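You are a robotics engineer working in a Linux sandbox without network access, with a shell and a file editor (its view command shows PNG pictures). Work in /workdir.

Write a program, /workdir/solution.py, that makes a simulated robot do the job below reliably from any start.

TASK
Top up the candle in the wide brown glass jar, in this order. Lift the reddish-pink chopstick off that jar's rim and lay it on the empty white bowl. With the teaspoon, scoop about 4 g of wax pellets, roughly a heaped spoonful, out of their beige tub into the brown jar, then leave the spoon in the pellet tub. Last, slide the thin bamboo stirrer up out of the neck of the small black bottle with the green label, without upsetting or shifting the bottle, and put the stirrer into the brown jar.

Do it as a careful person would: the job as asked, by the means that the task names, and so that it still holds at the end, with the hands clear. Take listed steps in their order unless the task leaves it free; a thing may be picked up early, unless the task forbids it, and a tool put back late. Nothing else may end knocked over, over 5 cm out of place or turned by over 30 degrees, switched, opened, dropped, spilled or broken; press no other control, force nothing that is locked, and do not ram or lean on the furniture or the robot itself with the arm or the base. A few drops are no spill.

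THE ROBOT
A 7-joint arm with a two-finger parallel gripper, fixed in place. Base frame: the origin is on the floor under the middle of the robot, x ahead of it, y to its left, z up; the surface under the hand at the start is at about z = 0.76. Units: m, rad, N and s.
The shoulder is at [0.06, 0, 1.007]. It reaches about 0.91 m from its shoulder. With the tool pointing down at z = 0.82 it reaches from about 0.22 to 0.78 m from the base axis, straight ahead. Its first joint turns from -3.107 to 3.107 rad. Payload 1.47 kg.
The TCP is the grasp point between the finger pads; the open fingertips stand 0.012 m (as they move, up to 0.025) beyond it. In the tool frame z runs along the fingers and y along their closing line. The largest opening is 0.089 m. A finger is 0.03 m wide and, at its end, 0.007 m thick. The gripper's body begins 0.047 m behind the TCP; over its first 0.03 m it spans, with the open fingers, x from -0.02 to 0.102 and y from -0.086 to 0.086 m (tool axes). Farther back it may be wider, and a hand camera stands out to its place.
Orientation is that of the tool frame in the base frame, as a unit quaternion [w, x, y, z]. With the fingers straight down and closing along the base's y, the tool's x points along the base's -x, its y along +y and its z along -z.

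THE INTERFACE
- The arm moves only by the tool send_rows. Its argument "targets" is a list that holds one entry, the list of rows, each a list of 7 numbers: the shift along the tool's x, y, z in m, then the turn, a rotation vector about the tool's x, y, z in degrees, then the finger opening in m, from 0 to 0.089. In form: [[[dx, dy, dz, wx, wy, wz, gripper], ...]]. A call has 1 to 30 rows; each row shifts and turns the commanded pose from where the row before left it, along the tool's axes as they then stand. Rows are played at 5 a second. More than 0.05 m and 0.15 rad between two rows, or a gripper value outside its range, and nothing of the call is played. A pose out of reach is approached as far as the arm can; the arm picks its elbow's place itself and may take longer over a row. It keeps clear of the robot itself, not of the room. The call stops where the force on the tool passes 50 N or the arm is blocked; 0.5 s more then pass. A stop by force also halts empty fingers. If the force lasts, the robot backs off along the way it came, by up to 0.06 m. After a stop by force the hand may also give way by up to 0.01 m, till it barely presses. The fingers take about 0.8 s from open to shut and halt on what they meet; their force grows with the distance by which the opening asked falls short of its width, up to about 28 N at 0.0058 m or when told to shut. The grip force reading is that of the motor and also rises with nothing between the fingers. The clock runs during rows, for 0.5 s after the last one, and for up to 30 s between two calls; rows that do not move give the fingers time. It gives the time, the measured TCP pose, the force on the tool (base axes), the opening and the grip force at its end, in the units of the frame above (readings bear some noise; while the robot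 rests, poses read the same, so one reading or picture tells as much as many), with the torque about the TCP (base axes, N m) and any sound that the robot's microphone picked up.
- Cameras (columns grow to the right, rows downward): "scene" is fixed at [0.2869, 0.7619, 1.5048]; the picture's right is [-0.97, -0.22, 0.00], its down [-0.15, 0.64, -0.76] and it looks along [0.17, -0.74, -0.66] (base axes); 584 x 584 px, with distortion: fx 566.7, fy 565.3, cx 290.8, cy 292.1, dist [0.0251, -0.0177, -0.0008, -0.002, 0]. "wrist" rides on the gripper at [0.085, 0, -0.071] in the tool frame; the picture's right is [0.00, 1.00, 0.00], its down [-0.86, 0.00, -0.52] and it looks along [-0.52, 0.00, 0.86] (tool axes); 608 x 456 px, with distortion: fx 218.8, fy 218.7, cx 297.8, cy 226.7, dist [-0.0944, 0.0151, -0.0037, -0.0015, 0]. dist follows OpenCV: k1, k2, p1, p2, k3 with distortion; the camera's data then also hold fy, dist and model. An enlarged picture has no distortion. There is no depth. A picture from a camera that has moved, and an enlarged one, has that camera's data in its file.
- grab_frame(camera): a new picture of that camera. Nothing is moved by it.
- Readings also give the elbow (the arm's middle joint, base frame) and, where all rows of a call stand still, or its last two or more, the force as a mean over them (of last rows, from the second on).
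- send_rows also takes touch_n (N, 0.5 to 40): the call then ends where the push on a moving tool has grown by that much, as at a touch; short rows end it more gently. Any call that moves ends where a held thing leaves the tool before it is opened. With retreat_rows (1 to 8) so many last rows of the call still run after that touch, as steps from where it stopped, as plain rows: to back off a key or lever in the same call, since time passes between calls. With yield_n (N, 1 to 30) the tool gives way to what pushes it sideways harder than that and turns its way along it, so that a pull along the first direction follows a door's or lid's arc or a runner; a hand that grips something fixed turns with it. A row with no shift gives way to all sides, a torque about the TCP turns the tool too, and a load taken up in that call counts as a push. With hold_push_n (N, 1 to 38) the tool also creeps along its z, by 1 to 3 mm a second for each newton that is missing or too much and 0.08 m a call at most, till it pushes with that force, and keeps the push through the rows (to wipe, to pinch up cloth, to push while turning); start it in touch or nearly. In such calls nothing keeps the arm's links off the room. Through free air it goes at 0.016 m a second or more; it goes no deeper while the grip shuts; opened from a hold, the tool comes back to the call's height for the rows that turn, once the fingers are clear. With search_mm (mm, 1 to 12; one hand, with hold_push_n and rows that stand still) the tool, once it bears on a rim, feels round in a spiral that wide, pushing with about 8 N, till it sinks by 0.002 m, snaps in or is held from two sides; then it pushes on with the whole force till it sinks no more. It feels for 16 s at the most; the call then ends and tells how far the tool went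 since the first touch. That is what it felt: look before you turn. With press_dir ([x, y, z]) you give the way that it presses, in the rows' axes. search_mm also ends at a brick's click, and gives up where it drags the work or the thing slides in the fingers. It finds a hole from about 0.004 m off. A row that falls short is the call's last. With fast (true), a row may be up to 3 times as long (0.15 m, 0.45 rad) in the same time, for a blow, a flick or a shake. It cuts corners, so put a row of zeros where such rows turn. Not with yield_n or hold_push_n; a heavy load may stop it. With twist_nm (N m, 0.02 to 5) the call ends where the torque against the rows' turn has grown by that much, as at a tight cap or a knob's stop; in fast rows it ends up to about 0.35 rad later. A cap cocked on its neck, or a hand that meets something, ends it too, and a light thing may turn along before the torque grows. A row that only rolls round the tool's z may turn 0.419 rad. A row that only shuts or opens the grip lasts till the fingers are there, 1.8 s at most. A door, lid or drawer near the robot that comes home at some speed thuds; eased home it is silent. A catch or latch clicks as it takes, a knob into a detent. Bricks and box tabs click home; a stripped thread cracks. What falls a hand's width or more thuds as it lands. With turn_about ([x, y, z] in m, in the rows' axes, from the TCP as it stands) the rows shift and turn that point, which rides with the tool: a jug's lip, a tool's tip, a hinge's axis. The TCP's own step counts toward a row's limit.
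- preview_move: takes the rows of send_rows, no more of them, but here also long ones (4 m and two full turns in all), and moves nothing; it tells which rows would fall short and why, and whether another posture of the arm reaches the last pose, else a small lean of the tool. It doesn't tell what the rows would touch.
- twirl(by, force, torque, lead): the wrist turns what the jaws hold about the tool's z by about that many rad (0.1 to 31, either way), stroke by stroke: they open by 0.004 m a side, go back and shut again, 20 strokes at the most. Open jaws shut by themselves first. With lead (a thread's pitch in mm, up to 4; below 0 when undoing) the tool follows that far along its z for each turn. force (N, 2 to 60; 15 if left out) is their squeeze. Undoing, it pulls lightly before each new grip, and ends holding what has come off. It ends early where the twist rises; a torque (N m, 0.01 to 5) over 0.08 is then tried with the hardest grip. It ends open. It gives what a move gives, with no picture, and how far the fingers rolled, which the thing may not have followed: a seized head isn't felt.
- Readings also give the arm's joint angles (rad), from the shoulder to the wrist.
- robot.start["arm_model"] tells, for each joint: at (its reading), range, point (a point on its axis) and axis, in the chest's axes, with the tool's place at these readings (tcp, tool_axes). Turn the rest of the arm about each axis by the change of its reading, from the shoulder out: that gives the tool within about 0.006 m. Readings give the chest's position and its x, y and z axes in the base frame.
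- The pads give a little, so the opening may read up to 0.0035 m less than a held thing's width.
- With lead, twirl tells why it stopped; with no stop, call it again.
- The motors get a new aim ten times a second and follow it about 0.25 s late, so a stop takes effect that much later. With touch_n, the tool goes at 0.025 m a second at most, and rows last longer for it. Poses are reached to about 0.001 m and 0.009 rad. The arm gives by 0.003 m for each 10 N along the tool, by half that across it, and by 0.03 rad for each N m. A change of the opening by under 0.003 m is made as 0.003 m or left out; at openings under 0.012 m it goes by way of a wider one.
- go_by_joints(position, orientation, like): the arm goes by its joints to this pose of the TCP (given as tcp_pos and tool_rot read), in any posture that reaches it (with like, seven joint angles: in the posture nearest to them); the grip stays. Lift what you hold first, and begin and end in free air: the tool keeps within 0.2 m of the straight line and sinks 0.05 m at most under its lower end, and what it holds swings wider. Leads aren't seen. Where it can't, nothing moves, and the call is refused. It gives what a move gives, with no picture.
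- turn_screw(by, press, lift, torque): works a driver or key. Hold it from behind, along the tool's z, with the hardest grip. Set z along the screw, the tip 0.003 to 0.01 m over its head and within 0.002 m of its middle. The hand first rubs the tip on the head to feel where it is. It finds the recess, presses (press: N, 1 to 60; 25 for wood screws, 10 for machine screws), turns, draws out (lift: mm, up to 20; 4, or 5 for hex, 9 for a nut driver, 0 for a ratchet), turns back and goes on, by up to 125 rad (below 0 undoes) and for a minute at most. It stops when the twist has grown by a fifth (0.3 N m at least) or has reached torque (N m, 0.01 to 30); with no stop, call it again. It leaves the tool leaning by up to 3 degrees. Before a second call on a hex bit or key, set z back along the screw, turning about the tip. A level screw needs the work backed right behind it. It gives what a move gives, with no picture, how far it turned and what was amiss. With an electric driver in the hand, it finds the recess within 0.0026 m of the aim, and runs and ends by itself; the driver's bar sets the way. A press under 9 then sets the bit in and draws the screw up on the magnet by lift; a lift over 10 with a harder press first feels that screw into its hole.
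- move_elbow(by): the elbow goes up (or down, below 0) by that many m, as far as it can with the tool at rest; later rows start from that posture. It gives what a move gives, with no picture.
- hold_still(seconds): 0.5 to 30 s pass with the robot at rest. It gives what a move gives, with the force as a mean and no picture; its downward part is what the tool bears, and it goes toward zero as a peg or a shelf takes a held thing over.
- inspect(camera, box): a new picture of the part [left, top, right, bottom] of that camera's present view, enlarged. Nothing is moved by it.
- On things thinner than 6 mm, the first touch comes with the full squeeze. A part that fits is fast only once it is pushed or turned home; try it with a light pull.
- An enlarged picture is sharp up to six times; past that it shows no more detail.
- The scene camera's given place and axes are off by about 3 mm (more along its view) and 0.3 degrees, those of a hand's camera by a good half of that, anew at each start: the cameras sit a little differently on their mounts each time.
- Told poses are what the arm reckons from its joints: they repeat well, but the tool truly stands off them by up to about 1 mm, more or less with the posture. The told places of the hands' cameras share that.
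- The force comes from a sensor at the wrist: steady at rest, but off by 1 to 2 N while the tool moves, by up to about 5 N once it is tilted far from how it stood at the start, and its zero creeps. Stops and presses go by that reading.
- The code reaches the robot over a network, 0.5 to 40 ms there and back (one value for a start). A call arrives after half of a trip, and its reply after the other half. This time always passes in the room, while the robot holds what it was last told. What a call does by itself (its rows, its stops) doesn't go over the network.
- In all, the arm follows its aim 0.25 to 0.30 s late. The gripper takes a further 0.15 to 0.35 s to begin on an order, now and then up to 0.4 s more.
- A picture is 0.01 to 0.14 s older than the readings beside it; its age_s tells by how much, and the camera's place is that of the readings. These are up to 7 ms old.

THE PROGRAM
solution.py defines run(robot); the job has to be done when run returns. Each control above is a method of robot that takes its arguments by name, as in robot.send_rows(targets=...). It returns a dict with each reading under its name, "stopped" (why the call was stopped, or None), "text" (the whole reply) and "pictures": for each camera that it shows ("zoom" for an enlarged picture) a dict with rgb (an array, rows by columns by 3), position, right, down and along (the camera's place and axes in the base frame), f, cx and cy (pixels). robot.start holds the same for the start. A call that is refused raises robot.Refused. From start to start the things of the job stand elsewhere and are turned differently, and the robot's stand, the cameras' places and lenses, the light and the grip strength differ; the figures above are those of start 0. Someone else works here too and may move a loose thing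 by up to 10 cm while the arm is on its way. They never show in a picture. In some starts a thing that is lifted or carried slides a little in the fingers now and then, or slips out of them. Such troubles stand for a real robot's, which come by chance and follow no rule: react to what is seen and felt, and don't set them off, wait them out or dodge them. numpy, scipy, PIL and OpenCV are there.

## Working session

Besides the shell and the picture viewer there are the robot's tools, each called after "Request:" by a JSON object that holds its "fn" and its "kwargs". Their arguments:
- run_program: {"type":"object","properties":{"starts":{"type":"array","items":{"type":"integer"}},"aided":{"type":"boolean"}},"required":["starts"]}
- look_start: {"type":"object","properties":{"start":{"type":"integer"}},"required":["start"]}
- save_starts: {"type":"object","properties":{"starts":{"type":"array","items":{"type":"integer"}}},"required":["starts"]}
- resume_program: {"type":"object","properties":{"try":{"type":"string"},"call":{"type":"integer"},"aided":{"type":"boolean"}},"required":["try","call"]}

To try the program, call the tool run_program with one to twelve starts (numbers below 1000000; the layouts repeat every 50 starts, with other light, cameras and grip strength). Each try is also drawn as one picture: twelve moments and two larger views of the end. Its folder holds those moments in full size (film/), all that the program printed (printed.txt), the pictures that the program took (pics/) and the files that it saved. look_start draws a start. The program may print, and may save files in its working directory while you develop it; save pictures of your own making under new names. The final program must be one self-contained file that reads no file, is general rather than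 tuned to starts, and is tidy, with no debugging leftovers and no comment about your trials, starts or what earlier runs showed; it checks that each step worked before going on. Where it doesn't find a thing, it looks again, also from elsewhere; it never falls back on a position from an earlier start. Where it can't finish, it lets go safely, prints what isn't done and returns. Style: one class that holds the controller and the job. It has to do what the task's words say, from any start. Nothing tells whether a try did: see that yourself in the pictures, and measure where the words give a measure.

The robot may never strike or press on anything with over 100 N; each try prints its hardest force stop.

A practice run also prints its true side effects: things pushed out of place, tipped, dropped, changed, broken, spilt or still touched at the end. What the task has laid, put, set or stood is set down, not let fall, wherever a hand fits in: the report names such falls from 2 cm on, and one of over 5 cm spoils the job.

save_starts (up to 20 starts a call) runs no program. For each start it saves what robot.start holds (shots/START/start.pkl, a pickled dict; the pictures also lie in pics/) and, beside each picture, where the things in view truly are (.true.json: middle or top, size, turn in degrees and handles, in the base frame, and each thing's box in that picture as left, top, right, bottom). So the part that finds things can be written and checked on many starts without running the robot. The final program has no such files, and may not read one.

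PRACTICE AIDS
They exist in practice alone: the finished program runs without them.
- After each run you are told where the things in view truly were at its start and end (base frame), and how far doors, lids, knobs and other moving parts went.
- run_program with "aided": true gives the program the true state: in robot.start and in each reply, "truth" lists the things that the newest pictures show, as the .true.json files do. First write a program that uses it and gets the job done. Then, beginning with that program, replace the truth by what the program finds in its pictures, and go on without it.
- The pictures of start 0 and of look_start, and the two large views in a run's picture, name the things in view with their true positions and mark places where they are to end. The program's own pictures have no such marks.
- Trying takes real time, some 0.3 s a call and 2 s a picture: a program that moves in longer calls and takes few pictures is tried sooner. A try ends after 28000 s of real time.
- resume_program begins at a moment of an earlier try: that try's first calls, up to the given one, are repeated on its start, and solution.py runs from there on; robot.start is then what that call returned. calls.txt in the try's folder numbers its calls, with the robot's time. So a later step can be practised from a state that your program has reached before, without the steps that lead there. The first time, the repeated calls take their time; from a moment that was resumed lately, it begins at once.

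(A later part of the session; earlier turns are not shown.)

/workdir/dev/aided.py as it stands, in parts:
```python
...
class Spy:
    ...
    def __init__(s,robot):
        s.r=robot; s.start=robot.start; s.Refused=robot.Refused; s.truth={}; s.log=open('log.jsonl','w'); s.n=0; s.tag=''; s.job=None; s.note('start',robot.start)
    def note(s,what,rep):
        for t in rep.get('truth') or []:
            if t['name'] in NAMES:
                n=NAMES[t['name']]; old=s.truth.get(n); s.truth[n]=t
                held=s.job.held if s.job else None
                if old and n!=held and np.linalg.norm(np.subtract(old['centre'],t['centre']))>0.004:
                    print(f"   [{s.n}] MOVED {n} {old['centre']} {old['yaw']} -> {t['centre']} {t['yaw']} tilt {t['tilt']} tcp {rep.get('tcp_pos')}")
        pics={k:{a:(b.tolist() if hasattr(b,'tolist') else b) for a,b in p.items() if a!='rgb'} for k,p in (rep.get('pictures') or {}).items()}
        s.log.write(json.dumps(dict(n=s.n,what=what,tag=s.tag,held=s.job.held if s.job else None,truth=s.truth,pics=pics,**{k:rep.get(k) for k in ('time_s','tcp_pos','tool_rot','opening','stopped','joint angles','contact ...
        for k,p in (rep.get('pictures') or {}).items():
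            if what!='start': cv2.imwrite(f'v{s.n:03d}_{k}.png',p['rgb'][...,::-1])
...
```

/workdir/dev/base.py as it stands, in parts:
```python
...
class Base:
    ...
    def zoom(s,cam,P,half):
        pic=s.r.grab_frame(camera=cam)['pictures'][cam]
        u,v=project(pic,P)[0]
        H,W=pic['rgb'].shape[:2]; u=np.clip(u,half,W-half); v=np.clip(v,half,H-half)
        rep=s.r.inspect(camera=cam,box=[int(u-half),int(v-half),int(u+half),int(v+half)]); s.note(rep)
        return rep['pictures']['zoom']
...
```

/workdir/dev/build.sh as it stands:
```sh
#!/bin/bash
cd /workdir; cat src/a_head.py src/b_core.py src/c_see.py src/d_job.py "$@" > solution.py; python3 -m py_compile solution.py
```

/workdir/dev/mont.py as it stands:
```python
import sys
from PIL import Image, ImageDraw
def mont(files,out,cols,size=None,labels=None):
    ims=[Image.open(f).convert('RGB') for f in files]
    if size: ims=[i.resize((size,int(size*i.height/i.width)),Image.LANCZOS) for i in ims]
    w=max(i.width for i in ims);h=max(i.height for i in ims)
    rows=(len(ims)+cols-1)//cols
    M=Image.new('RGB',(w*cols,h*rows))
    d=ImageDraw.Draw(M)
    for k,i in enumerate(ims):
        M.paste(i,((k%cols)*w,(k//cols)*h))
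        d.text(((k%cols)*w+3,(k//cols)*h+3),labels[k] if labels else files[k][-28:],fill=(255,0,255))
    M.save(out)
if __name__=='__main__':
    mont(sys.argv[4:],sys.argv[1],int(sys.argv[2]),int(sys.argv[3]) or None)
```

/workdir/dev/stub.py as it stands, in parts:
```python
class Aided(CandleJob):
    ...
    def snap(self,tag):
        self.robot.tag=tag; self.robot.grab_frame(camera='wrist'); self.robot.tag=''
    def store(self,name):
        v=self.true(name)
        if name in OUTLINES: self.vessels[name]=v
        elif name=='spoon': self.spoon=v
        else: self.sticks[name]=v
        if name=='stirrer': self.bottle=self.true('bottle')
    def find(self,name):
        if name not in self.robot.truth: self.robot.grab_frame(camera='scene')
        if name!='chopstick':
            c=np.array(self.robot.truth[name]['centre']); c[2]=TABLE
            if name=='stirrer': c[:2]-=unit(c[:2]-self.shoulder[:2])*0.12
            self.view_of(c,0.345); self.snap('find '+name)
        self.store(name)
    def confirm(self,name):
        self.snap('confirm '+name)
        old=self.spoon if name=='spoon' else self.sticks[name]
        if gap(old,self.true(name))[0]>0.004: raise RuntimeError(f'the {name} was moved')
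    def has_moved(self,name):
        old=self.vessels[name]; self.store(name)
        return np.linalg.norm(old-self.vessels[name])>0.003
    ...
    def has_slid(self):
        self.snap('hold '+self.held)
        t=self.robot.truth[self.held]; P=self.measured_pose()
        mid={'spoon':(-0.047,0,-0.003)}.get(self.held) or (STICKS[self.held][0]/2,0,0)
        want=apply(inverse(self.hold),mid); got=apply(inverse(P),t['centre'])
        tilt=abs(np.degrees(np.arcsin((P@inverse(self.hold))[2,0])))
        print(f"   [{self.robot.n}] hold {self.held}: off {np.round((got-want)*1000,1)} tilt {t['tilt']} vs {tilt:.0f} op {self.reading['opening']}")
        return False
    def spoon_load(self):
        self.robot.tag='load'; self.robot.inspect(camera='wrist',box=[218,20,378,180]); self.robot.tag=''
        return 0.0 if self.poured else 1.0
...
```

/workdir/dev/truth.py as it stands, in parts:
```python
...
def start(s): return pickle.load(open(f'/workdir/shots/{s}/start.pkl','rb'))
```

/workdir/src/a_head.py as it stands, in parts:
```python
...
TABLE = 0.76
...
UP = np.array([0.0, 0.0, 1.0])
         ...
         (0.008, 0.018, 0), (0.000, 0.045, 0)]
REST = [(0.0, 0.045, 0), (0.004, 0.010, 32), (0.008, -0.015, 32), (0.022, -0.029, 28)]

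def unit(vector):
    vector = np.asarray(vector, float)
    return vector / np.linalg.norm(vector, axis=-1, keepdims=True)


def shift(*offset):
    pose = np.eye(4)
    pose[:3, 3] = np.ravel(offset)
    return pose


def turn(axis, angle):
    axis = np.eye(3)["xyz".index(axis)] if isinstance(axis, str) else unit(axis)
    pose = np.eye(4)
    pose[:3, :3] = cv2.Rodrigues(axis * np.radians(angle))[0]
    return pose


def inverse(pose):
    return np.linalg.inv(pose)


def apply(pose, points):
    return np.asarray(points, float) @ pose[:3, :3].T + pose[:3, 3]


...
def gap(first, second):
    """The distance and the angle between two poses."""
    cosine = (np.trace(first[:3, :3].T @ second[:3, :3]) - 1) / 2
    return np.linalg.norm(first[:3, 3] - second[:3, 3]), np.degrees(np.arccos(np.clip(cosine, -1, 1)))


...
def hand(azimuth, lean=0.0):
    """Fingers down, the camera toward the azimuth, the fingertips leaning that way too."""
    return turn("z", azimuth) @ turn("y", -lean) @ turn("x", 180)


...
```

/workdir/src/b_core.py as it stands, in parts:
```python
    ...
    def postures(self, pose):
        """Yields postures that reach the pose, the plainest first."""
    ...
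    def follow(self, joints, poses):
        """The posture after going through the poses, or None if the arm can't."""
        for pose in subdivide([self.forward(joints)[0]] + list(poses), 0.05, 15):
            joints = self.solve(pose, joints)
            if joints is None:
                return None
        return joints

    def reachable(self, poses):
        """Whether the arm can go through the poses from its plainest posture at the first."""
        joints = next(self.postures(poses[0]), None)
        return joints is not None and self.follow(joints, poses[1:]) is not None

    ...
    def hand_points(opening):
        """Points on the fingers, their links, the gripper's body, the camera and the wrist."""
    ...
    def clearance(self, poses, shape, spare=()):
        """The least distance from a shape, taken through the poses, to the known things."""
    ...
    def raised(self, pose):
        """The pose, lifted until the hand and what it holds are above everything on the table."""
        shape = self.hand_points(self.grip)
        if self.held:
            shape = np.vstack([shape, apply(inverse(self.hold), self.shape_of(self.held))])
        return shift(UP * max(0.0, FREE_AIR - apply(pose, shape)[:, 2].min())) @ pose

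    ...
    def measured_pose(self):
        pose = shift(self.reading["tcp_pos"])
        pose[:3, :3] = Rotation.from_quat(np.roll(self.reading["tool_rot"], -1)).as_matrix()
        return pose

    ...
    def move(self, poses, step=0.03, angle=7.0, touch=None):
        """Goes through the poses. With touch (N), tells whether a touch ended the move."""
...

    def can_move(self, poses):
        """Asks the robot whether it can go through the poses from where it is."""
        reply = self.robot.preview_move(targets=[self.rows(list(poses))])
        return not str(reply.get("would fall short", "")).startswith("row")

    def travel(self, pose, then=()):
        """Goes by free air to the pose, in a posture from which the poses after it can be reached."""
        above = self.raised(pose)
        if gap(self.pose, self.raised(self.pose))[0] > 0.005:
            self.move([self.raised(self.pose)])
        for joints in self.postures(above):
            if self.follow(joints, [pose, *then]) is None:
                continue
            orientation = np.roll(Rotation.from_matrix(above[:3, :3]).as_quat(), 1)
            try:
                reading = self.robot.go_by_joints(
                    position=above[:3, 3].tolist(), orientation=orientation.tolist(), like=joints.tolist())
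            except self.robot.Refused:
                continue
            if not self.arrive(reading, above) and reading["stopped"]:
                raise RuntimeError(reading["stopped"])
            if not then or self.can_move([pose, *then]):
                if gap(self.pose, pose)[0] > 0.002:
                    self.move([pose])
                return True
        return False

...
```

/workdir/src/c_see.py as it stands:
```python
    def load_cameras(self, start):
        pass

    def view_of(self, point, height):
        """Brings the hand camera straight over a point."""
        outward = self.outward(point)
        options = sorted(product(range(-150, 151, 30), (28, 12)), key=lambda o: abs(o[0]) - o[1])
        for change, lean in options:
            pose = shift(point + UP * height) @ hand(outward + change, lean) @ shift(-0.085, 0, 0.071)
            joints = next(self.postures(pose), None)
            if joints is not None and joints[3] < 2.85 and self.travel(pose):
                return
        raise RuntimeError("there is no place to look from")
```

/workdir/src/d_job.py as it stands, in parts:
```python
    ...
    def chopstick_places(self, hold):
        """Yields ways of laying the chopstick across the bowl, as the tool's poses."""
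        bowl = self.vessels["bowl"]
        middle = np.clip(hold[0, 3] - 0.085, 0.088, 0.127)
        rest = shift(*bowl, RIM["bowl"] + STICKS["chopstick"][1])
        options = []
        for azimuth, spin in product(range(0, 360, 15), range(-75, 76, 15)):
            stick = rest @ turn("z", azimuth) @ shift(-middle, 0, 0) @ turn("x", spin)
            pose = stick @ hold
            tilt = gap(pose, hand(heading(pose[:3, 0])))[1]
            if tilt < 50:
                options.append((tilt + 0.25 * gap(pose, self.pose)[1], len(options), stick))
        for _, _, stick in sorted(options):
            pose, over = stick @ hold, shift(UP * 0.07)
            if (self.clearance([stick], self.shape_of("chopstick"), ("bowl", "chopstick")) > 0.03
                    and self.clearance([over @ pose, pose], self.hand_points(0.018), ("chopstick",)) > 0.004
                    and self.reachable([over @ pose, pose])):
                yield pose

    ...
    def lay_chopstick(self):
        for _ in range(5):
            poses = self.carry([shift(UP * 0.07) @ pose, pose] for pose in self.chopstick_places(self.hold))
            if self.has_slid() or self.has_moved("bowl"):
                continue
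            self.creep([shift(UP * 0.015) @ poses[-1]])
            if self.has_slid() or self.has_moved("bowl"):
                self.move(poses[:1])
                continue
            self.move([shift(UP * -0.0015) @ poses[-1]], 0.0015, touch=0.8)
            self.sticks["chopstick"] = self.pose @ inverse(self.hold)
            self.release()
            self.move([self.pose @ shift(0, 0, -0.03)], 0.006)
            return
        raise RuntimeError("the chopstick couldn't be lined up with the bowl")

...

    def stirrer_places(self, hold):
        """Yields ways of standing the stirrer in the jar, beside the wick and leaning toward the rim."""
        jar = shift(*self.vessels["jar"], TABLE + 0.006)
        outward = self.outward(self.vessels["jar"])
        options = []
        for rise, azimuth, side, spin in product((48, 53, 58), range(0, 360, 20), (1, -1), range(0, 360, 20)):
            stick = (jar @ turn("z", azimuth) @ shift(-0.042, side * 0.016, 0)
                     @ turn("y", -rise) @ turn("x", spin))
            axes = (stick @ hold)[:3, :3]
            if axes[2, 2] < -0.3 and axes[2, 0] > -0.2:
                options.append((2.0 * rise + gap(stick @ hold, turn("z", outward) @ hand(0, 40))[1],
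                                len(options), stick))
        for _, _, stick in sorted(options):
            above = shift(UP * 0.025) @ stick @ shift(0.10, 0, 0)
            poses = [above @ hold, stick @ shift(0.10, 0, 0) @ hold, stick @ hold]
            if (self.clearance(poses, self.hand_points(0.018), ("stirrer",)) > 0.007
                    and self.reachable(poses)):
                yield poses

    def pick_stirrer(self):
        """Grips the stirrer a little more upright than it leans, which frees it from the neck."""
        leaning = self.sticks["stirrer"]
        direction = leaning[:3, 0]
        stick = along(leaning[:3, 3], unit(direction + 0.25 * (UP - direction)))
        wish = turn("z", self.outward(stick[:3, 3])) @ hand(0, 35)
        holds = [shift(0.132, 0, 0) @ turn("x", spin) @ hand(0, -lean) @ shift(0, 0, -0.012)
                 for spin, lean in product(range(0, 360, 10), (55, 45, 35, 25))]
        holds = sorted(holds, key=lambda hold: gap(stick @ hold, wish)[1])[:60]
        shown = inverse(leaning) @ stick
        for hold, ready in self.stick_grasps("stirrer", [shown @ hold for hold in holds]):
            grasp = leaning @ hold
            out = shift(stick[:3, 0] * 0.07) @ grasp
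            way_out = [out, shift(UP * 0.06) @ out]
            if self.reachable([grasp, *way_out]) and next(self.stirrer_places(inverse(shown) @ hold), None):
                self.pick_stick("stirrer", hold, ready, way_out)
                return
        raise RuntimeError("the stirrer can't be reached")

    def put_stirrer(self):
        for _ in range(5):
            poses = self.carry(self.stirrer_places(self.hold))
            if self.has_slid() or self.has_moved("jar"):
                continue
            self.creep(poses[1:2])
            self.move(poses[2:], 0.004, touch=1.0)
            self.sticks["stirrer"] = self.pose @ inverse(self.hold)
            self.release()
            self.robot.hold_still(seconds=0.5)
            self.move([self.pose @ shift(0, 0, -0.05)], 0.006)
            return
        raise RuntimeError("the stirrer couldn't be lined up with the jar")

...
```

```bash
cd /workdir
python3 - <<'E'
import re
p='src/a_head.py'; s=open(p).read()
s=re.sub(r'SCOOP = \[.*?\]\nREST', '''SCOOP = [(-0.005, 0.045, 0), (-0.010, 0.012, 48), (-0.010, -0.018, 48), (0.004, -0.038, 46),
         (0.025, -0.038, 37), (0.027, -0.028, 30), (0.027, -0.017, 22), (0.024, -0.007, 15),
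         (0.018, 0.004, 8), (0.010, 0.018, -2), (0.000, 0.045, -2)]
REST''', s, flags=re.S)
s=s.replace('(0.008, -0.015, 32), (0.022, -0.029, 28)]','(0.010, -0.015, 32), (0.024, -0.029, 29)]')
open(p,'w').write(s)

p='src/b_core.py'; s=open(p).read()
s=s.replace('''    def can_move(self, poses):''','''    def touch_down(self, pose, step, force):
        """Goes toward the pose until something stops the tool twice at the same place."""
        place = None
        while self.move([pose], step, 2.0, touch=force):
            if place is not None and gap(place, self.pose)[0] < 0.002:
                return True
            place = self.pose
        return False

    def rise(self):
        """Lifts the hand into free air, drawing it in where the arm is too far stretched."""
        above = self.raised(self.pose)
        if gap(self.pose, above)[0] > 0.005:
            inward = -unit(np.r_[(above[:3, 3] - self.shoulder)[:2], 0])
            options = [shift(inward * distance) @ above for distance in (0.0, 0.02, 0.04, 0.06)]
            self.move([next((pose for pose in options if self.follow(self.joints(), [pose]) is not None),
                            options[-1])])

    def can_move(self, poses):''')
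s=s.replace('''        if gap(self.pose, self.raised(self.pose))[0] > 0.005:
            self.move([self.raised(self.pose)])
        for joints''','''        self.rise()
        for joints''')
open(p,'w').write(s)

open('src/c_see.py','w').write('''    def load_cameras(self, start):
        self.wrist = inverse(self.pose) @ shift(start["pictures"]["wrist"]["position"])
        scene = start["pictures"]["scene"]
        eye, look = np.array(scene["position"]), np.array(scene["along"])
        self.bench = eye + look * (TABLE - eye[2]) / look[2]

    def view_of(self, point, distance=0.36, slants=(0, 12, 24, 36), changes=(0, 30, -30, 60, -60, 100, -100)):
        """Brings the hand camera over a point, as upright as the arm allows."""
        outward = self.outward(point)
        for slant, change in sorted(product(slants, changes), key=lambda o: slants.index(o[0]) + abs(o[1] - changes[0]) / 25):
            pose = self.raised(shift(point) @ turn("z", outward + change) @ turn("y", -slant)
                               @ shift(0, 0, distance) @ hand(0, 9) @ shift(-self.wrist[:3, 3]))
            joints = next(self.postures(pose), None)
            if joints is not None and joints[3] < 2.85 and self.travel(pose):
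                return
        raise RuntimeError("there is no place to look from")

''')

p='src/d_job.py'; s=open(p).read()
s=s.replace('''                options.append((tilt + 0.25 * gap(pose, self.pose)[1], len(options), stick))''',
'''                crowding = (np.linalg.norm(pose[:2, 3] - self.shoulder[:2])
                            - np.linalg.norm(pose[:2, 3] - self.vessels["jar"]))
                options.append((tilt + 0.1 * gap(pose, self.pose)[1] + 400 * crowding, len(options), stick))''')
s=s.replace('''            self.move([shift(UP * -0.0015) @ poses[-1]], 0.0015, touch=0.8)''','''            self.touch_down(shift(UP * -0.001) @ poses[-1], 0.0015, 1.0)''')
a=s.index('    def stirrer_places'); b=s.index('    def pick_stirrer')
s=s[:a]+'''    def stirrer_places(self, hold):
        """Yields ways of standing the stirrer in the jar, beside the wick and leaning toward the rim."""
        jar = shift(*self.vessels["jar"], TABLE)
        wish = turn("z", self.outward(self.vessels["jar"])) @ hand(0, 35)
        options = []
        for azimuth, spin in product(range(0, 360, 20), range(0, 360, 20)):
            lean = turn("y", -60) @ turn("x", spin) @ hold
            options.append((gap(turn("z", azimuth) @ lean, wish)[1], azimuth, spin, lean))
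        for (_, azimuth, _, lean), side in product(sorted(options)[:80], (0.018, -0.018)):
            poses = [jar @ turn("z", azimuth) @ shift(ahead, side, height) @ lean
                     for ahead, height in ((0.0, 0.125), (0.0, 0.08), (-0.024, 0.006))]
            if (self.clearance(poses, self.hand_points(0.018), ("stirrer",)) > 0.007
                    and self.reachable([self.raised(poses[0]), *poses])):
                yield poses

'''+s[b:]
s=s.replace('''            self.move(poses[2:], 0.004, touch=1.0)
            self.sticks''','''            self.touch_down(poses[2], 0.004, 2.0)
            self.sticks''')
open(p,'w').write(s)

p='dev/stub.py'; s=open(p).read()
a=s.index('    def find(self,name):'); b=s.index('    def confirm')
s=s[:a]+'''    def zoom(self,tag,point,half):
        w=self.robot.start['pictures']['wrist']; P0=shift(self.robot.start['tcp_pos']); P0[:3,:3]=Rotation.from_quat(np.roll(self.robot.start['tool_rot'],-1)).as_matrix()
        C=shift(w['position']); C[:3,:3]=np.array([w['right'],w['down'],w['along']]).T
        q=apply(inverse(self.measured_pose()@inverse(P0)@C),point); u=w['cx']+w['f']*q[0]/q[2]; v=w['cy']+w['f']*q[1]/q[2]; h=half*w['f']/q[2]
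        self.robot.tag=tag; self.robot.inspect(camera='wrist',box=[int(max(0,u-h)),int(max(0,v-h)),int(min(607,u+h)),int(min(455,v+h))]); self.robot.tag=''
    def find(self,name):
        if not hasattr(self,'surveyed'):
            self.surveyed=1; self.view_of(self.bench,0.55,(12,24,36)); self.snap('survey')
        if name not in self.robot.truth: self.robot.grab_frame(camera='scene')
        c=np.array(self.robot.truth[name]['centre']); c[2]=TABLE; c[:2]+=np.random.uniform(-0.015,0.015,2)
        if name=='stirrer':
            c[2]=0.84
            for ch in (-35,35):
                self.view_of(c,0.33,(40,48),(ch,)); self.snap('find stirrer'); self.zoom('zoom stirrer',c,0.08)
        elif name!='chopstick':
            self.view_of(c); self.snap('find '+name)
        self.store(name)
'''+s[b:]
s=s.replace('''        old=self.vessels[name]; self.store(name)''','''        old=self.vessels[name]; self.store(name)''')
s=s.replace('''        print(f"   [{self.robot.n}] hold {self.held}: off {np.round((got-want)*1000,1)} tilt {t['tilt']} vs {tilt:.0f} op {self.reading['opening']}")''',
'''        off=(got-want)*1000; last=getattr(self,'last',None)
        if last and last[0] is self.hold and np.abs(off-last[1]).max()>1.8 or np.abs(off).max()>5:
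            print(f"   [{self.robot.n}] hold {self.held}: off {np.round(off,1)} tilt {t['tilt']} vs {tilt:.0f} op {self.reading['opening']}")
        self.last=(self.hold,off)''')
s=s.replace("box=[218,20,378,180]","box=[196,40,396,240]")
open(p,'w').write(s)
p='dev/aided.py'; s=open(p).read()
s=s.replace("if old and n!=held and np.linalg.norm(np.subtract(old['centre'],t['centre']))>0.004:","if old and n!=held and np.linalg.norm(np.subtract(old['centre'],t['centre']))>(0.004 if n in('jar','bowl','tub','bottle') else 0.014) and abs(s.n-s.seen.get(n,-9))<1000 and s.was.get(n,-9)<s.seen.get(n,0):")
s=s.replace("                if old and n!=held","                if n==held: s.was[n]=s.n+3\n                if old and n!=held")
s=s.replace("        pics={k:","                s.seen[n]=s.n\n        pics={k:")
s=s.replace("s.tag=''; s.job=None;","s.tag=''; s.job=None; s.seen={}; s.was={};")
s=s.replace("truth=s.truth,","truth=s.truth,fresh=[k for k,v in s.seen.items() if v==s.n],")
open(p,'w').write(s)
E
export OMP_NUM_THREADS=1; python3 dev/fake.py 1 7 16 20 26 33 39; dev/build.sh dev/aided.py dev/stub.py
```

```text
 1 chopstick s0.178 tilt15 lay tilt0 rot118 t0.1| spoon n5 clr174 az0 tip-35,0,1 t0.1| stirrer s0.140 tilt47 put tilt36 rise60 t1.1
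 7 chopstick s0.178 tilt0 lay tilt15 rot119 t0.8| spoon n1 clr137 az0 tip55,0,-1 t0.0| stirrer s0.142 tilt36 put tilt43 rise60 t0.1
16 chopstick s0.178 tilt0 lay tilt15 rot119 t0.5| spoon n5 clr233 az0 tip-55,0,1 t0.0| stirrer s0.142 tilt37 put tilt47 rise60 t0.1
20 chopstick s0.178 tilt0 lay tilt0 rot102 t0.3| spoon n4 clr342 az0 tip55,0,-1 t0.0| stirrer s0.142 tilt40 put tilt53 rise60 t0.1
26 chopstick s0.178 tilt15 lay tilt30 rot122 t1.5| spoon n5 clr257 az0 tip35,0,-1 t0.1| stirrer s0.140 tilt47 put tilt36 rise60 t1.1
33 chopstick s0.178 tilt0 lay tilt30 rot134 t1.9| spoon n4 clr237 az0 tip-55,0,1 t0.0| stirrer s0.142 tilt37 put tilt47 rise60 t0.1
39 chopstick s0.178 tilt0 lay tilt0 rot72 t0.4| spoon n5 clr130 az0 tip-55,0,1 t0.0| stirrer s0.142 tilt37 put tilt47 rise60 t0.1
```

Request:
{"fn": "run_program", "kwargs": {"starts": [2,3,4,5,6,8,9,16], "aided": true}}

```text
start 2: the program ran to its end; ended at 163 s after 107 calls; force stops 0; side effects: none; picture: runs/013_start2/film.png
truly, at the start (base frame, m): rosewood chopstick middle [0.234, 0.652, 0.843], turned 168.0 degrees; weighing bowl middle [0.429, 0.581, 0.788], turned 132.0 degrees; teaspoon middle [0.035, 0.518, 0.767], turned -30.0 degrees; wax pellet tub middle [0.22, 0.429, 0.804], turned 151.0 degrees; amber candle jar middle [0.257, 0.659, 0.817], turned 0.0 degrees; bamboo stirrer middle [0.035, 0.812, 0.838], turned 168.0 degrees; oil bottle middle [0.029, 0.813, 0.79], turned -12.0 degrees
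truly, at the end (base frame, m): rosewood chopstick middle [0.43, 0.566, 0.82], turned -90.0 degrees; weighing bowl middle [0.429, 0.581, 0.788], turned 132.0 degrees; teaspoon middle [0.201, 0.422, 0.84], turned 18.0 degrees; wax pellet tub middle [0.221, 0.429, 0.804], turned 151.0 degrees; amber candle jar middle [0.257, 0.659, 0.817], turned 0.0 degrees; bamboo stirrer middle [0.263, 0.66, 0.811], turned 135.0 degrees; oil bottle middle [0.03, 0.813, 0.79], turned -12.0 degrees; rose petal middle [0.151, 0.612, 0.763], turned 101.0 degrees; rose petal middle [0.146, 0.579, 0.763], turned 98.0 degrees; rose petal middle [0.192, 0.671, 0.762], turned 97.0 degrees; rose petal middle [0.145, 0.621, 0.763], turned 10.0 degrees; rose petal middle [0.152, 0.637, 0.763], turned 33.0 degrees; rose petal middle [0.132, 0.594, 0.763], turned 96.0 degrees; dark chopstick middle [0.212, 0.841, 0.851], turned 135.0 degrees; rose bud middle [0.175, 0.701, 0.765], turned 11.0 degrees; rose bud middle [0.188, 0.71, 0.765], turned 12.0 degrees
   [61] hold spoon: off [ 0.7  0.3 -2.9] tilt 4 vs 0 op 0.0079
The job is done.
cpu 1.899236173

start 3: the program ran to its end; ended at 164 s after 109 calls; force stops 0; side effects: none; picture: runs/013_start3/film.png
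truly, at the start (base frame, m): rosewood chopstick middle [0.602, -0.234, 0.843], turned 77.0 degrees; weighing bowl middle [0.471, -0.427, 0.788], turned 142.0 degrees; teaspoon middle [0.377, -0.222, 0.767], turned 94.0 degrees; wax pellet tub middle [0.299, -0.039, 0.804], turned 161.0 degrees; amber candle jar middle [0.609, -0.257, 0.817], turned -90.0 degrees; bamboo stirrer middle [0.762, -0.036, 0.838], turned 78.0 degrees; oil bottle middle [0.763, -0.03, 0.79], turned -102.0 degrees; rose petal middle [0.587, -0.152, 0.763], turned -57.0 degrees; star anise middle [0.654, -0.057, 0.768], turned -59.0 degrees; star anise middle [0.657, -0.032, 0.765], turned -106.0 degrees; star anise middle [0.658, -0.018, 0.767], turned -73.0 degrees
truly, at the end (base frame, m): rosewood chopstick middle [0.458, -0.424, 0.82], turned 165.0 degrees; weighing bowl middle [0.471, -0.427, 0.788], turned 143.0 degrees; teaspoon middle [0.28, -0.05, 0.84], turned 29.0 degrees; wax pellet tub middle [0.299, -0.039, 0.804], turned 161.0 degrees; amber candle jar middle [0.609, -0.257, 0.817], turned -90.0 degrees; bamboo stirrer middle [0.608, -0.262, 0.811], turned 37.0 degrees; oil bottle middle [0.763, -0.029, 0.79], turned -102.0 degrees; rose petal middle [0.562, -0.151, 0.763], turned 11.0 degrees; rose petal middle [0.529, -0.146, 0.763], turned 8.0 degrees; rose petal middle [0.571, -0.145, 0.763], turned -80.0 degrees; rose petal middle [0.587, -0.152, 0.763], turned -57.0 degrees; rose bud middle [0.651, -0.176, 0.765], turned -79.0 degrees; dark chopstick middle [0.791, -0.212, 0.851], turned 45.0 degrees; rose bud middle [0.66, -0.188, 0.765], turned -78.0 degrees; rose bud middle [0.656, -0.165, 0.766], turned 105.0 degrees; rose bud middle [0.676, -0.185, 0.767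], turned -115.0 degrees
truly, parts that move: right table drawer slides from 0 (shut) to 320 (open) mm: 0 at the start, 0 to 0 on the way, 0 at the end
   [52] go_by_joints refused: it found no way there; nothing moved
   [53] go_by_joints refused: it found no way there; nothing moved
   [63] hold spoon: off [ 0.7 -0.4 -2.5] tilt 5 vs 0 op 0.0081
The job is done.
cpu 1.957398192

start 4: the program ran to its end; ended at 165 s after 107 calls; force stops 0; side effects: none; picture: runs/013_start4/film.png
truly, at the start (base frame, m): rosewood chopstick middle [0.602, -0.284, 0.843], turned 77.0 degrees; weighing bowl middle [0.497, -0.462, 0.788], turned 3.0 degrees; teaspoon middle [0.471, -0.276, 0.767], turned -136.0 degrees; wax pellet tub middle [0.281, -0.336, 0.804], turned 131.0 degrees; amber candle jar middle [0.609, -0.307, 0.817], turned -90.0 degrees; bamboo stirrer middle [0.762, -0.086, 0.838], turned 78.0 degrees; oil bottle middle [0.763, -0.08, 0.79], turned -102.0 degrees; lighter key middle [0.525, 0.262, 0.78], slid to -0.0 (shut 0.0, open 0.004); candle lighter middle [0.525, 0.237, 0.769], turned -90.0 degrees; wicked jar middle [0.64, 0.24, 0.816], turned -90.0 degrees; rose candle middle [0.705, 0.068, 0.801], turned -82.0 degrees; rose petal middle [0.624, -0.109, 0.763], turned -102.0 degrees; rose petal middle [0.544, -0.182, 0.763], turned 6.0 degrees; star anise middle [0.644, -0.091, 0.765], turned -102.0 degrees; star anise middle [0.658, -0.068, 0.767], turned -73.0 degrees
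truly, at the end (base frame, m): rosewood chopstick middle [0.484, -0.458, 0.82], turned 165.0 degrees; weighing bowl middle [0.497, -0.462, 0.788], turned 3.0 degrees; teaspoon middle [0.28, -0.317, 0.84], turned -84.0 degrees; wax pellet tub middle [0.281, -0.337, 0.804], turned 131.0 degrees; amber candle jar middle [0.609, -0.307, 0.817], turned -90.0 degrees; bamboo stirrer middle [0.609, -0.313, 0.811], turned 40.0 degrees; oil bottle middle [0.763, -0.079, 0.79], turned -102.0 degrees; rose petal middle [0.562, -0.201, 0.763], turned 11.0 degrees; rose petal middle [0.529, -0.196, 0.763], turned 8.0 degrees; rose petal middle [0.571, -0.195, 0.763], turned -80.0 degrees; rose petal middle [0.587, -0.202, 0.763], turned -57.0 degrees; rose petal middle [0.544, -0.182, 0.763], turned 6.0 degrees; dark chopstick middle [0.791, -0.262, 0.851], turned 45.0 degrees; rose bud middle [0.651, -0.226, 0.765], turned -79.0 degrees; rose bud middle [0.66, -0.238, 0.765], turned -78.0 degrees; rose bud middle [0.656, -0.215, 0.766], turned 105.0 degrees
truly, parts that move: lighter key slides from 0 (shut) to 4 (open) mm: -0 at the start, -0 to -0 on the way, -0 at the end
   [61] hold spoon: off [ 0.2 -0.4 -4.4] tilt 6 vs 0 op 0.0081
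The job is done.
cpu 1.900726008

start 5: the program ran to its end; ended at 160 s after 107 calls; force stops 0; side effects: none; picture: runs/013_start5/film.png
truly, at the start (base frame, m): rosewood chopstick middle [0.234, 0.652, 0.843], turned 168.0 degrees; weighing bowl middle [0.433, 0.678, 0.788], turned -176.0 degrees; teaspoon middle [0.223, 0.441, 0.767], turned 0.0 degrees; wax pellet tub middle [0.453, 0.418, 0.804], turned -147.0 degrees; amber candle jar middle [0.257, 0.659, 0.817], turned 0.0 degrees; bamboo stirrer middle [0.035, 0.812, 0.838], turned 168.0 degrees; oil bottle middle [0.029, 0.813, 0.79], turned -12.0 degrees; rose petal middle [0.059, 0.674, 0.763], turned -12.0 degrees; rose candle middle [-0.118, 0.755, 0.801], turned 8.0 degrees; star anise middle [0.04, 0.694, 0.765], turned -12.0 degrees; star anise middle [0.018, 0.708, 0.767], turned 17.0 degrees; star anise middle [0.032, 0.707, 0.765], turned -16.0 degrees; star anise middle [0.057, 0.704, 0.768], turned 31.0 degrees; rose petal middle [0.146, 0.579, 0.763], turned 98.0 degrees; star anise middle [0.041, 0.718, 0.768], turned -9.0 degrees; star anise lid middle [0.036, 0.714, 0.763], turned 0.0 degrees
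truly, at the end (base frame, m): rosewood chopstick middle [0.433, 0.664, 0.82], turned -90.0 degrees; weighing bowl middle [0.433, 0.678, 0.788], turned -176.0 degrees; teaspoon middle [0.435, 0.412, 0.84], turned 19.0 degrees; wax pellet tub middle [0.454, 0.418, 0.804], turned -147.0 degrees; amber candle jar middle [0.257, 0.659, 0.817], turned 0.0 degrees; bamboo stirrer middle [0.263, 0.659, 0.811], turned 136.0 degrees; oil bottle middle [0.029, 0.813, 0.79], turned -12.0 degrees; rose petal middle [0.151, 0.612, 0.763], turned 101.0 degrees; rose petal middle [0.146, 0.579, 0.763], turned 98.0 degrees; rose petal middle [0.145, 0.621, 0.763], turned 10.0 degrees; rose petal middle [0.152, 0.637, 0.763], turned 33.0 degrees; rose petal middle [0.132, 0.594, 0.763], turned 96.0 degrees; dark chopstick middle [0.212, 0.841, 0.851], turned 135.0 degrees; rose bud middle [0.175, 0.701, 0.765], turned 11.0 degrees; rose bud middle [0.188, 0.71, 0.765], turned 12.0 degrees; rose bud middle [0.164, 0.706, 0.766], turned -165.0 degrees
   [61] hold spoon: off [ 0.3 -0.3 -3.5] tilt 5 vs 0 op 0.008
The job is done.
cpu 1.991038343

start 6: the program ran to its end; ended at 163 s after 112 calls; force stops 0; side effects: none; picture: runs/013_start6/film.png
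truly, at the start (base frame, m): rosewood chopstick middle [0.602, -0.234, 0.843], turned 77.0 degrees; weighing bowl middle [0.544, -0.45, 0.788], turned 144.0 degrees; teaspoon middle [0.257, -0.18, 0.767], turned -97.0 degrees; wax pellet tub middle [0.346, -0.366, 0.804], turned -129.0 degrees; amber candle jar middle [0.609, -0.257, 0.817], turned -90.0 degrees; bamboo stirrer middle [0.762, -0.036, 0.838], turned 78.0 degrees; oil bottle middle [0.763, -0.03, 0.79], turned -102.0 degrees; rose petal middle [0.529, -0.146, 0.763], turned 8.0 degrees
truly, at the end (base frame, m): rosewood chopstick middle [0.53, -0.451, 0.82], turned 180.0 degrees; weighing bowl middle [0.544, -0.45, 0.788], turned 144.0 degrees; teaspoon middle [0.342, -0.346, 0.839], turned -80.0 degrees; wax pellet tub middle [0.346, -0.366, 0.804], turned -129.0 degrees; amber candle jar middle [0.609, -0.257, 0.817], turned -90.0 degrees; bamboo stirrer middle [0.609, -0.263, 0.811], turned 38.0 degrees; oil bottle middle [0.763, -0.03, 0.79], turned -102.0 degrees; rose petal middle [0.529, -0.146, 0.763], turned 8.0 degrees; rose petal middle [0.562, -0.151, 0.763], turned 11.0 degrees; rose petal middle [0.571, -0.145, 0.763], turned -80.0 degrees; rose petal middle [0.587, -0.152, 0.763], turned -57.0 degrees; rose bud middle [0.651, -0.176, 0.765], turned -79.0 degrees; rose bud middle [0.66, -0.188, 0.765], turned -78.0 degrees; rose bud middle [0.656, -0.165, 0.766], turned 105.0 degrees; dark chopstick middle [0.791, -0.212, 0.851], turned 45.0 degrees; rose bud middle [0.676, -0.185, 0.767], turned -115.0 degrees
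   [1] go_by_joints refused: it found no way there; nothing moved
   [2] go_by_joints refused: it found no way there; nothing moved
   [36] go_by_joints refused: it found no way there; nothing moved
   [40] go_by_joints refused: it found no way there; nothing moved
   [42] preview: would fall short: row 2 (row 2: the arm would meet the robot's body; short by 0.034 m and 0.0 rad; another posture of the arm reaches the last pose)
   [66] hold spoon: off [ 0.5  0.1 -1.8] tilt 2 vs 0 op 0.008
The job is done.
cpu 1.900450771

start 8: the program ran to its end; ended at 195 s after 129 calls; force stops 0; side effects: none; picture: runs/013_start8/film.png
truly, at the start (base frame, m): rosewood chopstick middle [0.602, 0.066, 0.843], turned 77.0 degrees; weighing bowl middle [0.717, -0.146, 0.788], turned -114.0 degrees; teaspoon middle [0.446, 0.024, 0.767], turned -99.0 degrees; wax pellet tub middle [0.388, -0.155, 0.804], turned -102.0 degrees; amber candle jar middle [0.609, 0.043, 0.817], turned -90.0 degrees; bamboo stirrer middle [0.762, 0.264, 0.838], turned 78.0 degrees; oil bottle middle [0.763, 0.27, 0.79], turned -102.0 degrees
truly, at the end (base frame, m): rosewood chopstick middle [0.704, -0.153, 0.82], turned -150.0 degrees; weighing bowl middle [0.717, -0.146, 0.788], turned -115.0 degrees; teaspoon middle [0.374, -0.14, 0.839], turned -62.0 degrees; wax pellet tub middle [0.389, -0.156, 0.804], turned -102.0 degrees; amber candle jar middle [0.609, 0.043, 0.817], turned -90.0 degrees; bamboo stirrer middle [0.61, 0.036, 0.811], turned 42.0 degrees; oil bottle middle [0.763, 0.27, 0.79], turned -102.0 degrees; rose petal middle [0.565, 0.141, 0.763], turned -119.0 degrees; rose petal middle [0.529, 0.154, 0.763], turned 8.0 degrees; rose petal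 middle [0.562, 0.149, 0.763], turned 11.0 degrees; rose petal middle [0.621, 0.107, 0.762], turned 7.0 degrees; rose petal middle [0.571, 0.155, 0.763], turned -80.0 degrees; rose petal middle [0.587, 0.148, 0.763], turned -57.0 degrees; rose petal middle [0.544, 0.168, 0.763], turned 6.0 degrees; rose bud middle [0.651, 0.124, 0.765], turned -79.0 degrees; dark chopstick middle [0.791, 0.088, 0.851], turned 45.0 degrees
   [1] go_by_joints refused: it found no way there; nothing moved
   [2] go_by_joints refused: it found no way there; nothing moved
   [44] MOVED spoon [0.446, 0.024, 0.767] -99.0 -> [0.461, -0.036, 0.767] -98.0 tilt 13 tcp [0.4492, 0.0428, 0.7989]
Trying to spoon the pellets into the jar: the spoon was moved.
   [51] go_by_joints refused: it found no way there; nothing moved
   [52] go_by_joints refused: it found no way there; nothing moved
   [81] hold spoon: off [-0.1  3.2 -3.6] tilt 87 vs 0 op 0.0029
   [89] hold spoon: off [ 1.8  3.  -9.5] tilt 88 vs 0 op 0.0029
   [95] go_by_joints refused: it found no way there; nothing moved
   [96] go_by_joints refused: it found no way there; nothing moved
The job is done.
cpu 1.856207824

start 9: the program ran to its end; ended at 162 s after 110 calls; force stops 0; side effects: none; picture: runs/013_start9/film.png
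truly, at the start (base frame, m): rosewood chopstick middle [0.284, 0.652, 0.843], turned 168.0 degrees; weighing bowl middle [0.473, 0.658, 0.788], turned -57.0 degrees; teaspoon middle [0.049, 0.478, 0.767], turned 24.0 degrees; wax pellet tub middle [0.209, 0.336, 0.804], turned -88.0 degrees; amber candle jar middle [0.307, 0.659, 0.817], turned 0.0 degrees; bamboo stirrer middle [0.085, 0.812, 0.838], turned 168.0 degrees; oil bottle middle [0.079, 0.813, 0.79], turned -12.0 degrees
truly, at the end (base frame, m): rosewood chopstick middle [0.47, 0.643, 0.82], turned -105.0 degrees; weighing bowl middle [0.473, 0.658, 0.788], turned -57.0 degrees; teaspoon middle [0.191, 0.331, 0.84], turned 14.0 degrees; wax pellet tub middle [0.212, 0.337, 0.804], turned -89.0 degrees; amber candle jar middle [0.307, 0.659, 0.817], turned 0.0 degrees; bamboo stirrer middle [0.312, 0.657, 0.811], turned 117.0 degrees; oil bottle middle [0.079, 0.813, 0.79], turned -12.0 degrees; rose petal middle [0.201, 0.612, 0.763], turned 101.0 degrees; dark chopstick middle [0.262, 0.841, 0.851], turned 135.0 degrees; rose petal middle [0.202, 0.637, 0.763], turned 33.0 degrees; rose petal middle [0.195, 0.621, 0.763], turned 10.0 degrees; rose petal middle [0.196, 0.579, 0.763], turned 98.0 degrees; rose petal middle [0.182, 0.594, 0.763], turned 96.0 degrees; rose bud middle [0.225, 0.701, 0.765], turned 11.0 degrees; rose bud middle [0.238, 0.71, 0.765], turned 12.0 degrees; rose bud middle [0.214, 0.706, 0.766], turned -165.0 degrees
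The job is done.
cpu 2.158872016

start 16: the program ran to its end; ended at 168 s after 107 calls; force stops 0; side effects: none; picture: runs/013_start16/film.png
truly, at the start (base frame, m): rosewood chopstick middle [0.652, -0.284, 0.843], turned 77.0 degrees; weighing bowl middle [0.706, -0.459, 0.788], turned -170.0 degrees; teaspoon middle [0.436, 0.046, 0.767], turned 146.0 degrees; wax pellet tub middle [0.398, -0.316, 0.804], turned -158.0 degrees; amber candle jar middle [0.659, -0.307, 0.817], turned -90.0 degrees; bamboo stirrer middle [0.812, -0.086, 0.838], turned 78.0 degrees; oil bottle middle [0.813, -0.08, 0.79], turned -102.0 degrees
truly, at the end (base frame, m): rosewood chopstick middle [0.691, -0.464, 0.82], turned -165.0 degrees; weighing bowl middle [0.706, -0.459, 0.788], turned -170.0 degrees; teaspoon middle [0.395, -0.296, 0.84], turned -82.0 degrees; wax pellet tub middle [0.398, -0.316, 0.804], turned -158.0 degrees; amber candle jar middle [0.659, -0.307, 0.817], turned -90.0 degrees; bamboo stirrer middle [0.659, -0.314, 0.811], turned 36.0 degrees; oil bottle middle [0.813, -0.079, 0.79], turned -102.0 degrees; rose petal middle [0.612, -0.201, 0.763], turned 11.0 degrees; rose petal middle [0.637, -0.202, 0.763], turned -57.0 degrees; rose petal middle [0.621, -0.196, 0.763], turned -80.0 degrees; rose petal middle [0.579, -0.196, 0.763], turned 8.0 degrees; dark chopstick middle [0.841, -0.262, 0.851], turned 45.0 degrees; rose petal middle [0.594, -0.183, 0.763], turned 6.0 degrees; rose bud middle [0.701, -0.226, 0.765], turned -79.0 degrees; rose bud middle [0.71, -0.238, 0.765], turned -78.0 degrees; rose bud middle [0.706, -0.215, 0.766], turned 105.0 degrees
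truly, parts that move: lighter key slides from 0 (shut) to 4 (open) mm: -0 at the start, -0 to -0 on the way, -0 at the end
The job is done.
cpu 2.407983731
```

```bash
cd /workdir/runs/013_start8; python3 - <<'E'
import json
for l in open('log.jsonl'):
    d=json.loads(l)
    if 30<d['n']<83 and (d['tcp_pos'] or d['tag']): s=d['truth']['spoon']; print(d['n'],d['what'],d['tag'],d['tcp_pos'],d['opening'],'spoon' in d['fresh'],s['centre'],s['yaw'],s['tilt'])
E
python3 ../../dev/mont.py /tmp/m.png 3 608 v042_wrist.png v044_wrist.png $(ls v0[5-8]*wrist.png | sed -n '2,5p'); ls v*
```

```text
31 go_by_joints  [0.6489, -0.1244, 1.0371] 0.0179 True [0.446, 0.024, 0.767] -99.0 0
32 grab_frame find bowl None None True [0.446, 0.024, 0.767] -99.0 0
33 go_by_joints  [0.5442, 0.0463, 1.0365] 0.0179 True [0.446, 0.024, 0.767] -99.0 0
34 grab_frame find jar None None True [0.446, 0.024, 0.767] -99.0 0
35 go_by_joints  [0.3294, -0.1139, 1.0371] 0.0179 True [0.446, 0.024, 0.767] -99.0 0
36 grab_frame find tub None None True [0.446, 0.024, 0.767] -99.0 0
37 go_by_joints  [0.3663, 0.0238, 1.037] 0.0179 True [0.446, 0.024, 0.767] -99.0 0
38 grab_frame find spoon None None True [0.446, 0.024, 0.767] -99.0 0
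39 send_rows  [0.366, 0.0232, 1.0367] 0.026 True [0.446, 0.024, 0.767] -99.0 0
40 go_by_joints  [0.449, 0.0424, 0.9958] 0.026 True [0.446, 0.024, 0.767] -99.0 0
42 send_rows  [0.4489, 0.0425, 0.8566] 0.026 True [0.446, 0.024, 0.767] -99.0 0
43 grab_frame confirm spoon None None True [0.446, 0.024, 0.767] -99.0 0
44 send_rows  [0.4492, 0.0428, 0.7989] 0.026 True [0.461, -0.036, 0.767] -98.0 13
45 grab_frame confirm spoon None None True [0.461, -0.036, 0.767] -98.0 13
46 send_rows  [0.4492, 0.0429, 0.7992] 0.026 True [0.461, -0.036, 0.767] -98.0 13
47 send_rows  [0.4493, 0.0473, 0.849] 0.026 True [0.461, -0.036, 0.767] -98.0 13
48 send_rows  [0.4493, 0.0464, 0.9966] 0.026 True [0.461, -0.036, 0.767] -98.0 13
49 go_by_joints  [0.5308, 0.025, 1.0366] 0.026 True [0.461, -0.036, 0.767] -98.0 13
50 grab_frame find jar None None True [0.461, -0.036, 0.767] -98.0 13
53 go_by_joints  [0.3071, -0.1118, 1.037] 0.026 True [0.461, -0.036, 0.767] -98.0 13
54 grab_frame find tub None None True [0.461, -0.036, 0.767] -98.0 13
55 go_by_joints  [0.3905, -0.038, 1.0371] 0.026 True [0.461, -0.036, 0.767] -98.0 13
56 grab_frame find spoon None None True [0.461, -0.036, 0.767] -98.0 13
57 send_rows  [0.39, -0.0381, 1.0366] 0.026 True [0.461, -0.036, 0.767] -98.0 13
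58 go_by_joints  [0.4642, -0.0175, 0.9961] 0.026 True [0.461, -0.036, 0.767] -98.0 13
60 send_rows  [0.4638, -0.0172, 0.8563] 0.026 True [0.461, -0.036, 0.767] -98.0 13
61 grab_frame confirm spoon None None True [0.461, -0.036, 0.767] -98.0 13
62 send_rows  [0.4632, -0.0169, 0.7985] 0.026 True [0.461, -0.036, 0.767] -98.0 13
63 grab_frame confirm spoon None None True [0.461, -0.036, 0.767] -98.0 13
64 send_rows  [0.4637, -0.0168, 0.7928] 0.026 True [0.461, -0.036, 0.767] -98.0 13
65 send_rows  [0.4637, -0.0168, 0.7863] 0.026 True [0.461, -0.036, 0.767] -98.0 13
66 send_rows  [0.4639, -0.0167, 0.7863] 0.026 True [0.461, -0.036, 0.767] -98.0 13
67 send_rows  [0.4639, -0.0167, 0.7863] 0.0081 True [0.461, -0.036, 0.767] -100.0 13
68 send_rows  [0.4639, -0.0166, 0.7973] 0.0081 True [0.461, -0.036, 0.778] -100.0 13
69 send_rows  [0.4638, -0.0175, 0.9062] 0.0081 True [0.46, -0.037, 0.887] -100.0 13
70 grab_frame hold spoon None None True [0.46, -0.037, 0.887] -100.0 13
71 send_rows  [0.4633, -0.0163, 0.9965] 0.0081 True [0.46, -0.036, 0.977] -100.0 13
72 go_by_joints  [0.3426, -0.1, 0.9968] 0.0075 True [0.354, -0.115, 0.977] -53.0 16
74 send_rows  [0.343, -0.1, 0.9084] 0.0075 True [0.355, -0.115, 0.89] -53.0 16
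75 grab_frame hold spoon None None True [0.355, -0.115, 0.89] -53.0 16
76 send_rows  [0.3622, -0.1214, 0.9215] 0.0075 True [0.361, -0.121, 0.895] -54.0 51
77 send_rows  [0.3666, -0.1303, 0.8734] 0.0029 True [0.372, -0.142, 0.852] -61.0 91
78 send_rows  [0.3455, -0.1044, 0.9073] 0.0029 True [0.355, -0.121, 0.891] -60.0 87
79 inspect load None None True [0.355, -0.121, 0.891] -61.0 87
80 send_rows  [0.5685, 0.1016, 0.9082] 0.0029 True [0.578, 0.085, 0.892] -60.0 87
81 grab_frame hold spoon None None True [0.578, 0.085, 0.892] -60.0 87
82 send_rows  [0.5677, 0.0704, 0.9449] 0.0029 True [0.584, 0.071, 0.927] -55.0 52
v004_wrist.png
v006_wrist.png
v008_wrist.png
v013_wrist.png
v015_wrist.png
v020_wrist.png
v023_wrist.png
v025_wrist.png
v032_wrist.png
v034_wrist.png
v036_wrist.png
v038_wrist.png
v043_wrist.png
v045_wrist.png
v050_wrist.png
v054_wrist.png
v056_wrist.png
v061_wrist.png
v063_wrist.png
v070_wrist.png
v075_wrist.png
v079_zoom.png
v081_wrist.png
v086_zoom.png
v089_wrist.png
v098_wrist.png
v100_wrist.png
v102_wrist.png
v103_zoom.png
v105_wrist.png
v106_zoom.png
v111_wrist.png
v113_wrist.png
v118_wrist.png
v121_wrist.png
v129_wrist.pngTraceback (most recent call last):
  File "/workdir/runs/013_start8/../../dev/mont.py", line 15, in <module>
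    mont(sys.argv[4:],sys.argv[1],int(sys.argv[2]),int(sys.argv[3]) or None)
    ~~~~^^^^^^^^^^^^^^^^^^^^^^^^^^^^^^^^^^^^^^^^^^^^^^^^^^^^^^^^^^^^^^^^^^^^
  File "/workdir/runs/013_start8/../../dev/mont.py", line 4, in mont
    ims=[Image.open(f).convert('RGB') for f in files]
         ~~~~~~~~~~^^^
    fp = builtins.open(filename, "rb")
FileNotFoundError: [Errno 2] No such file or directory: 'v042_wrist.png'
```

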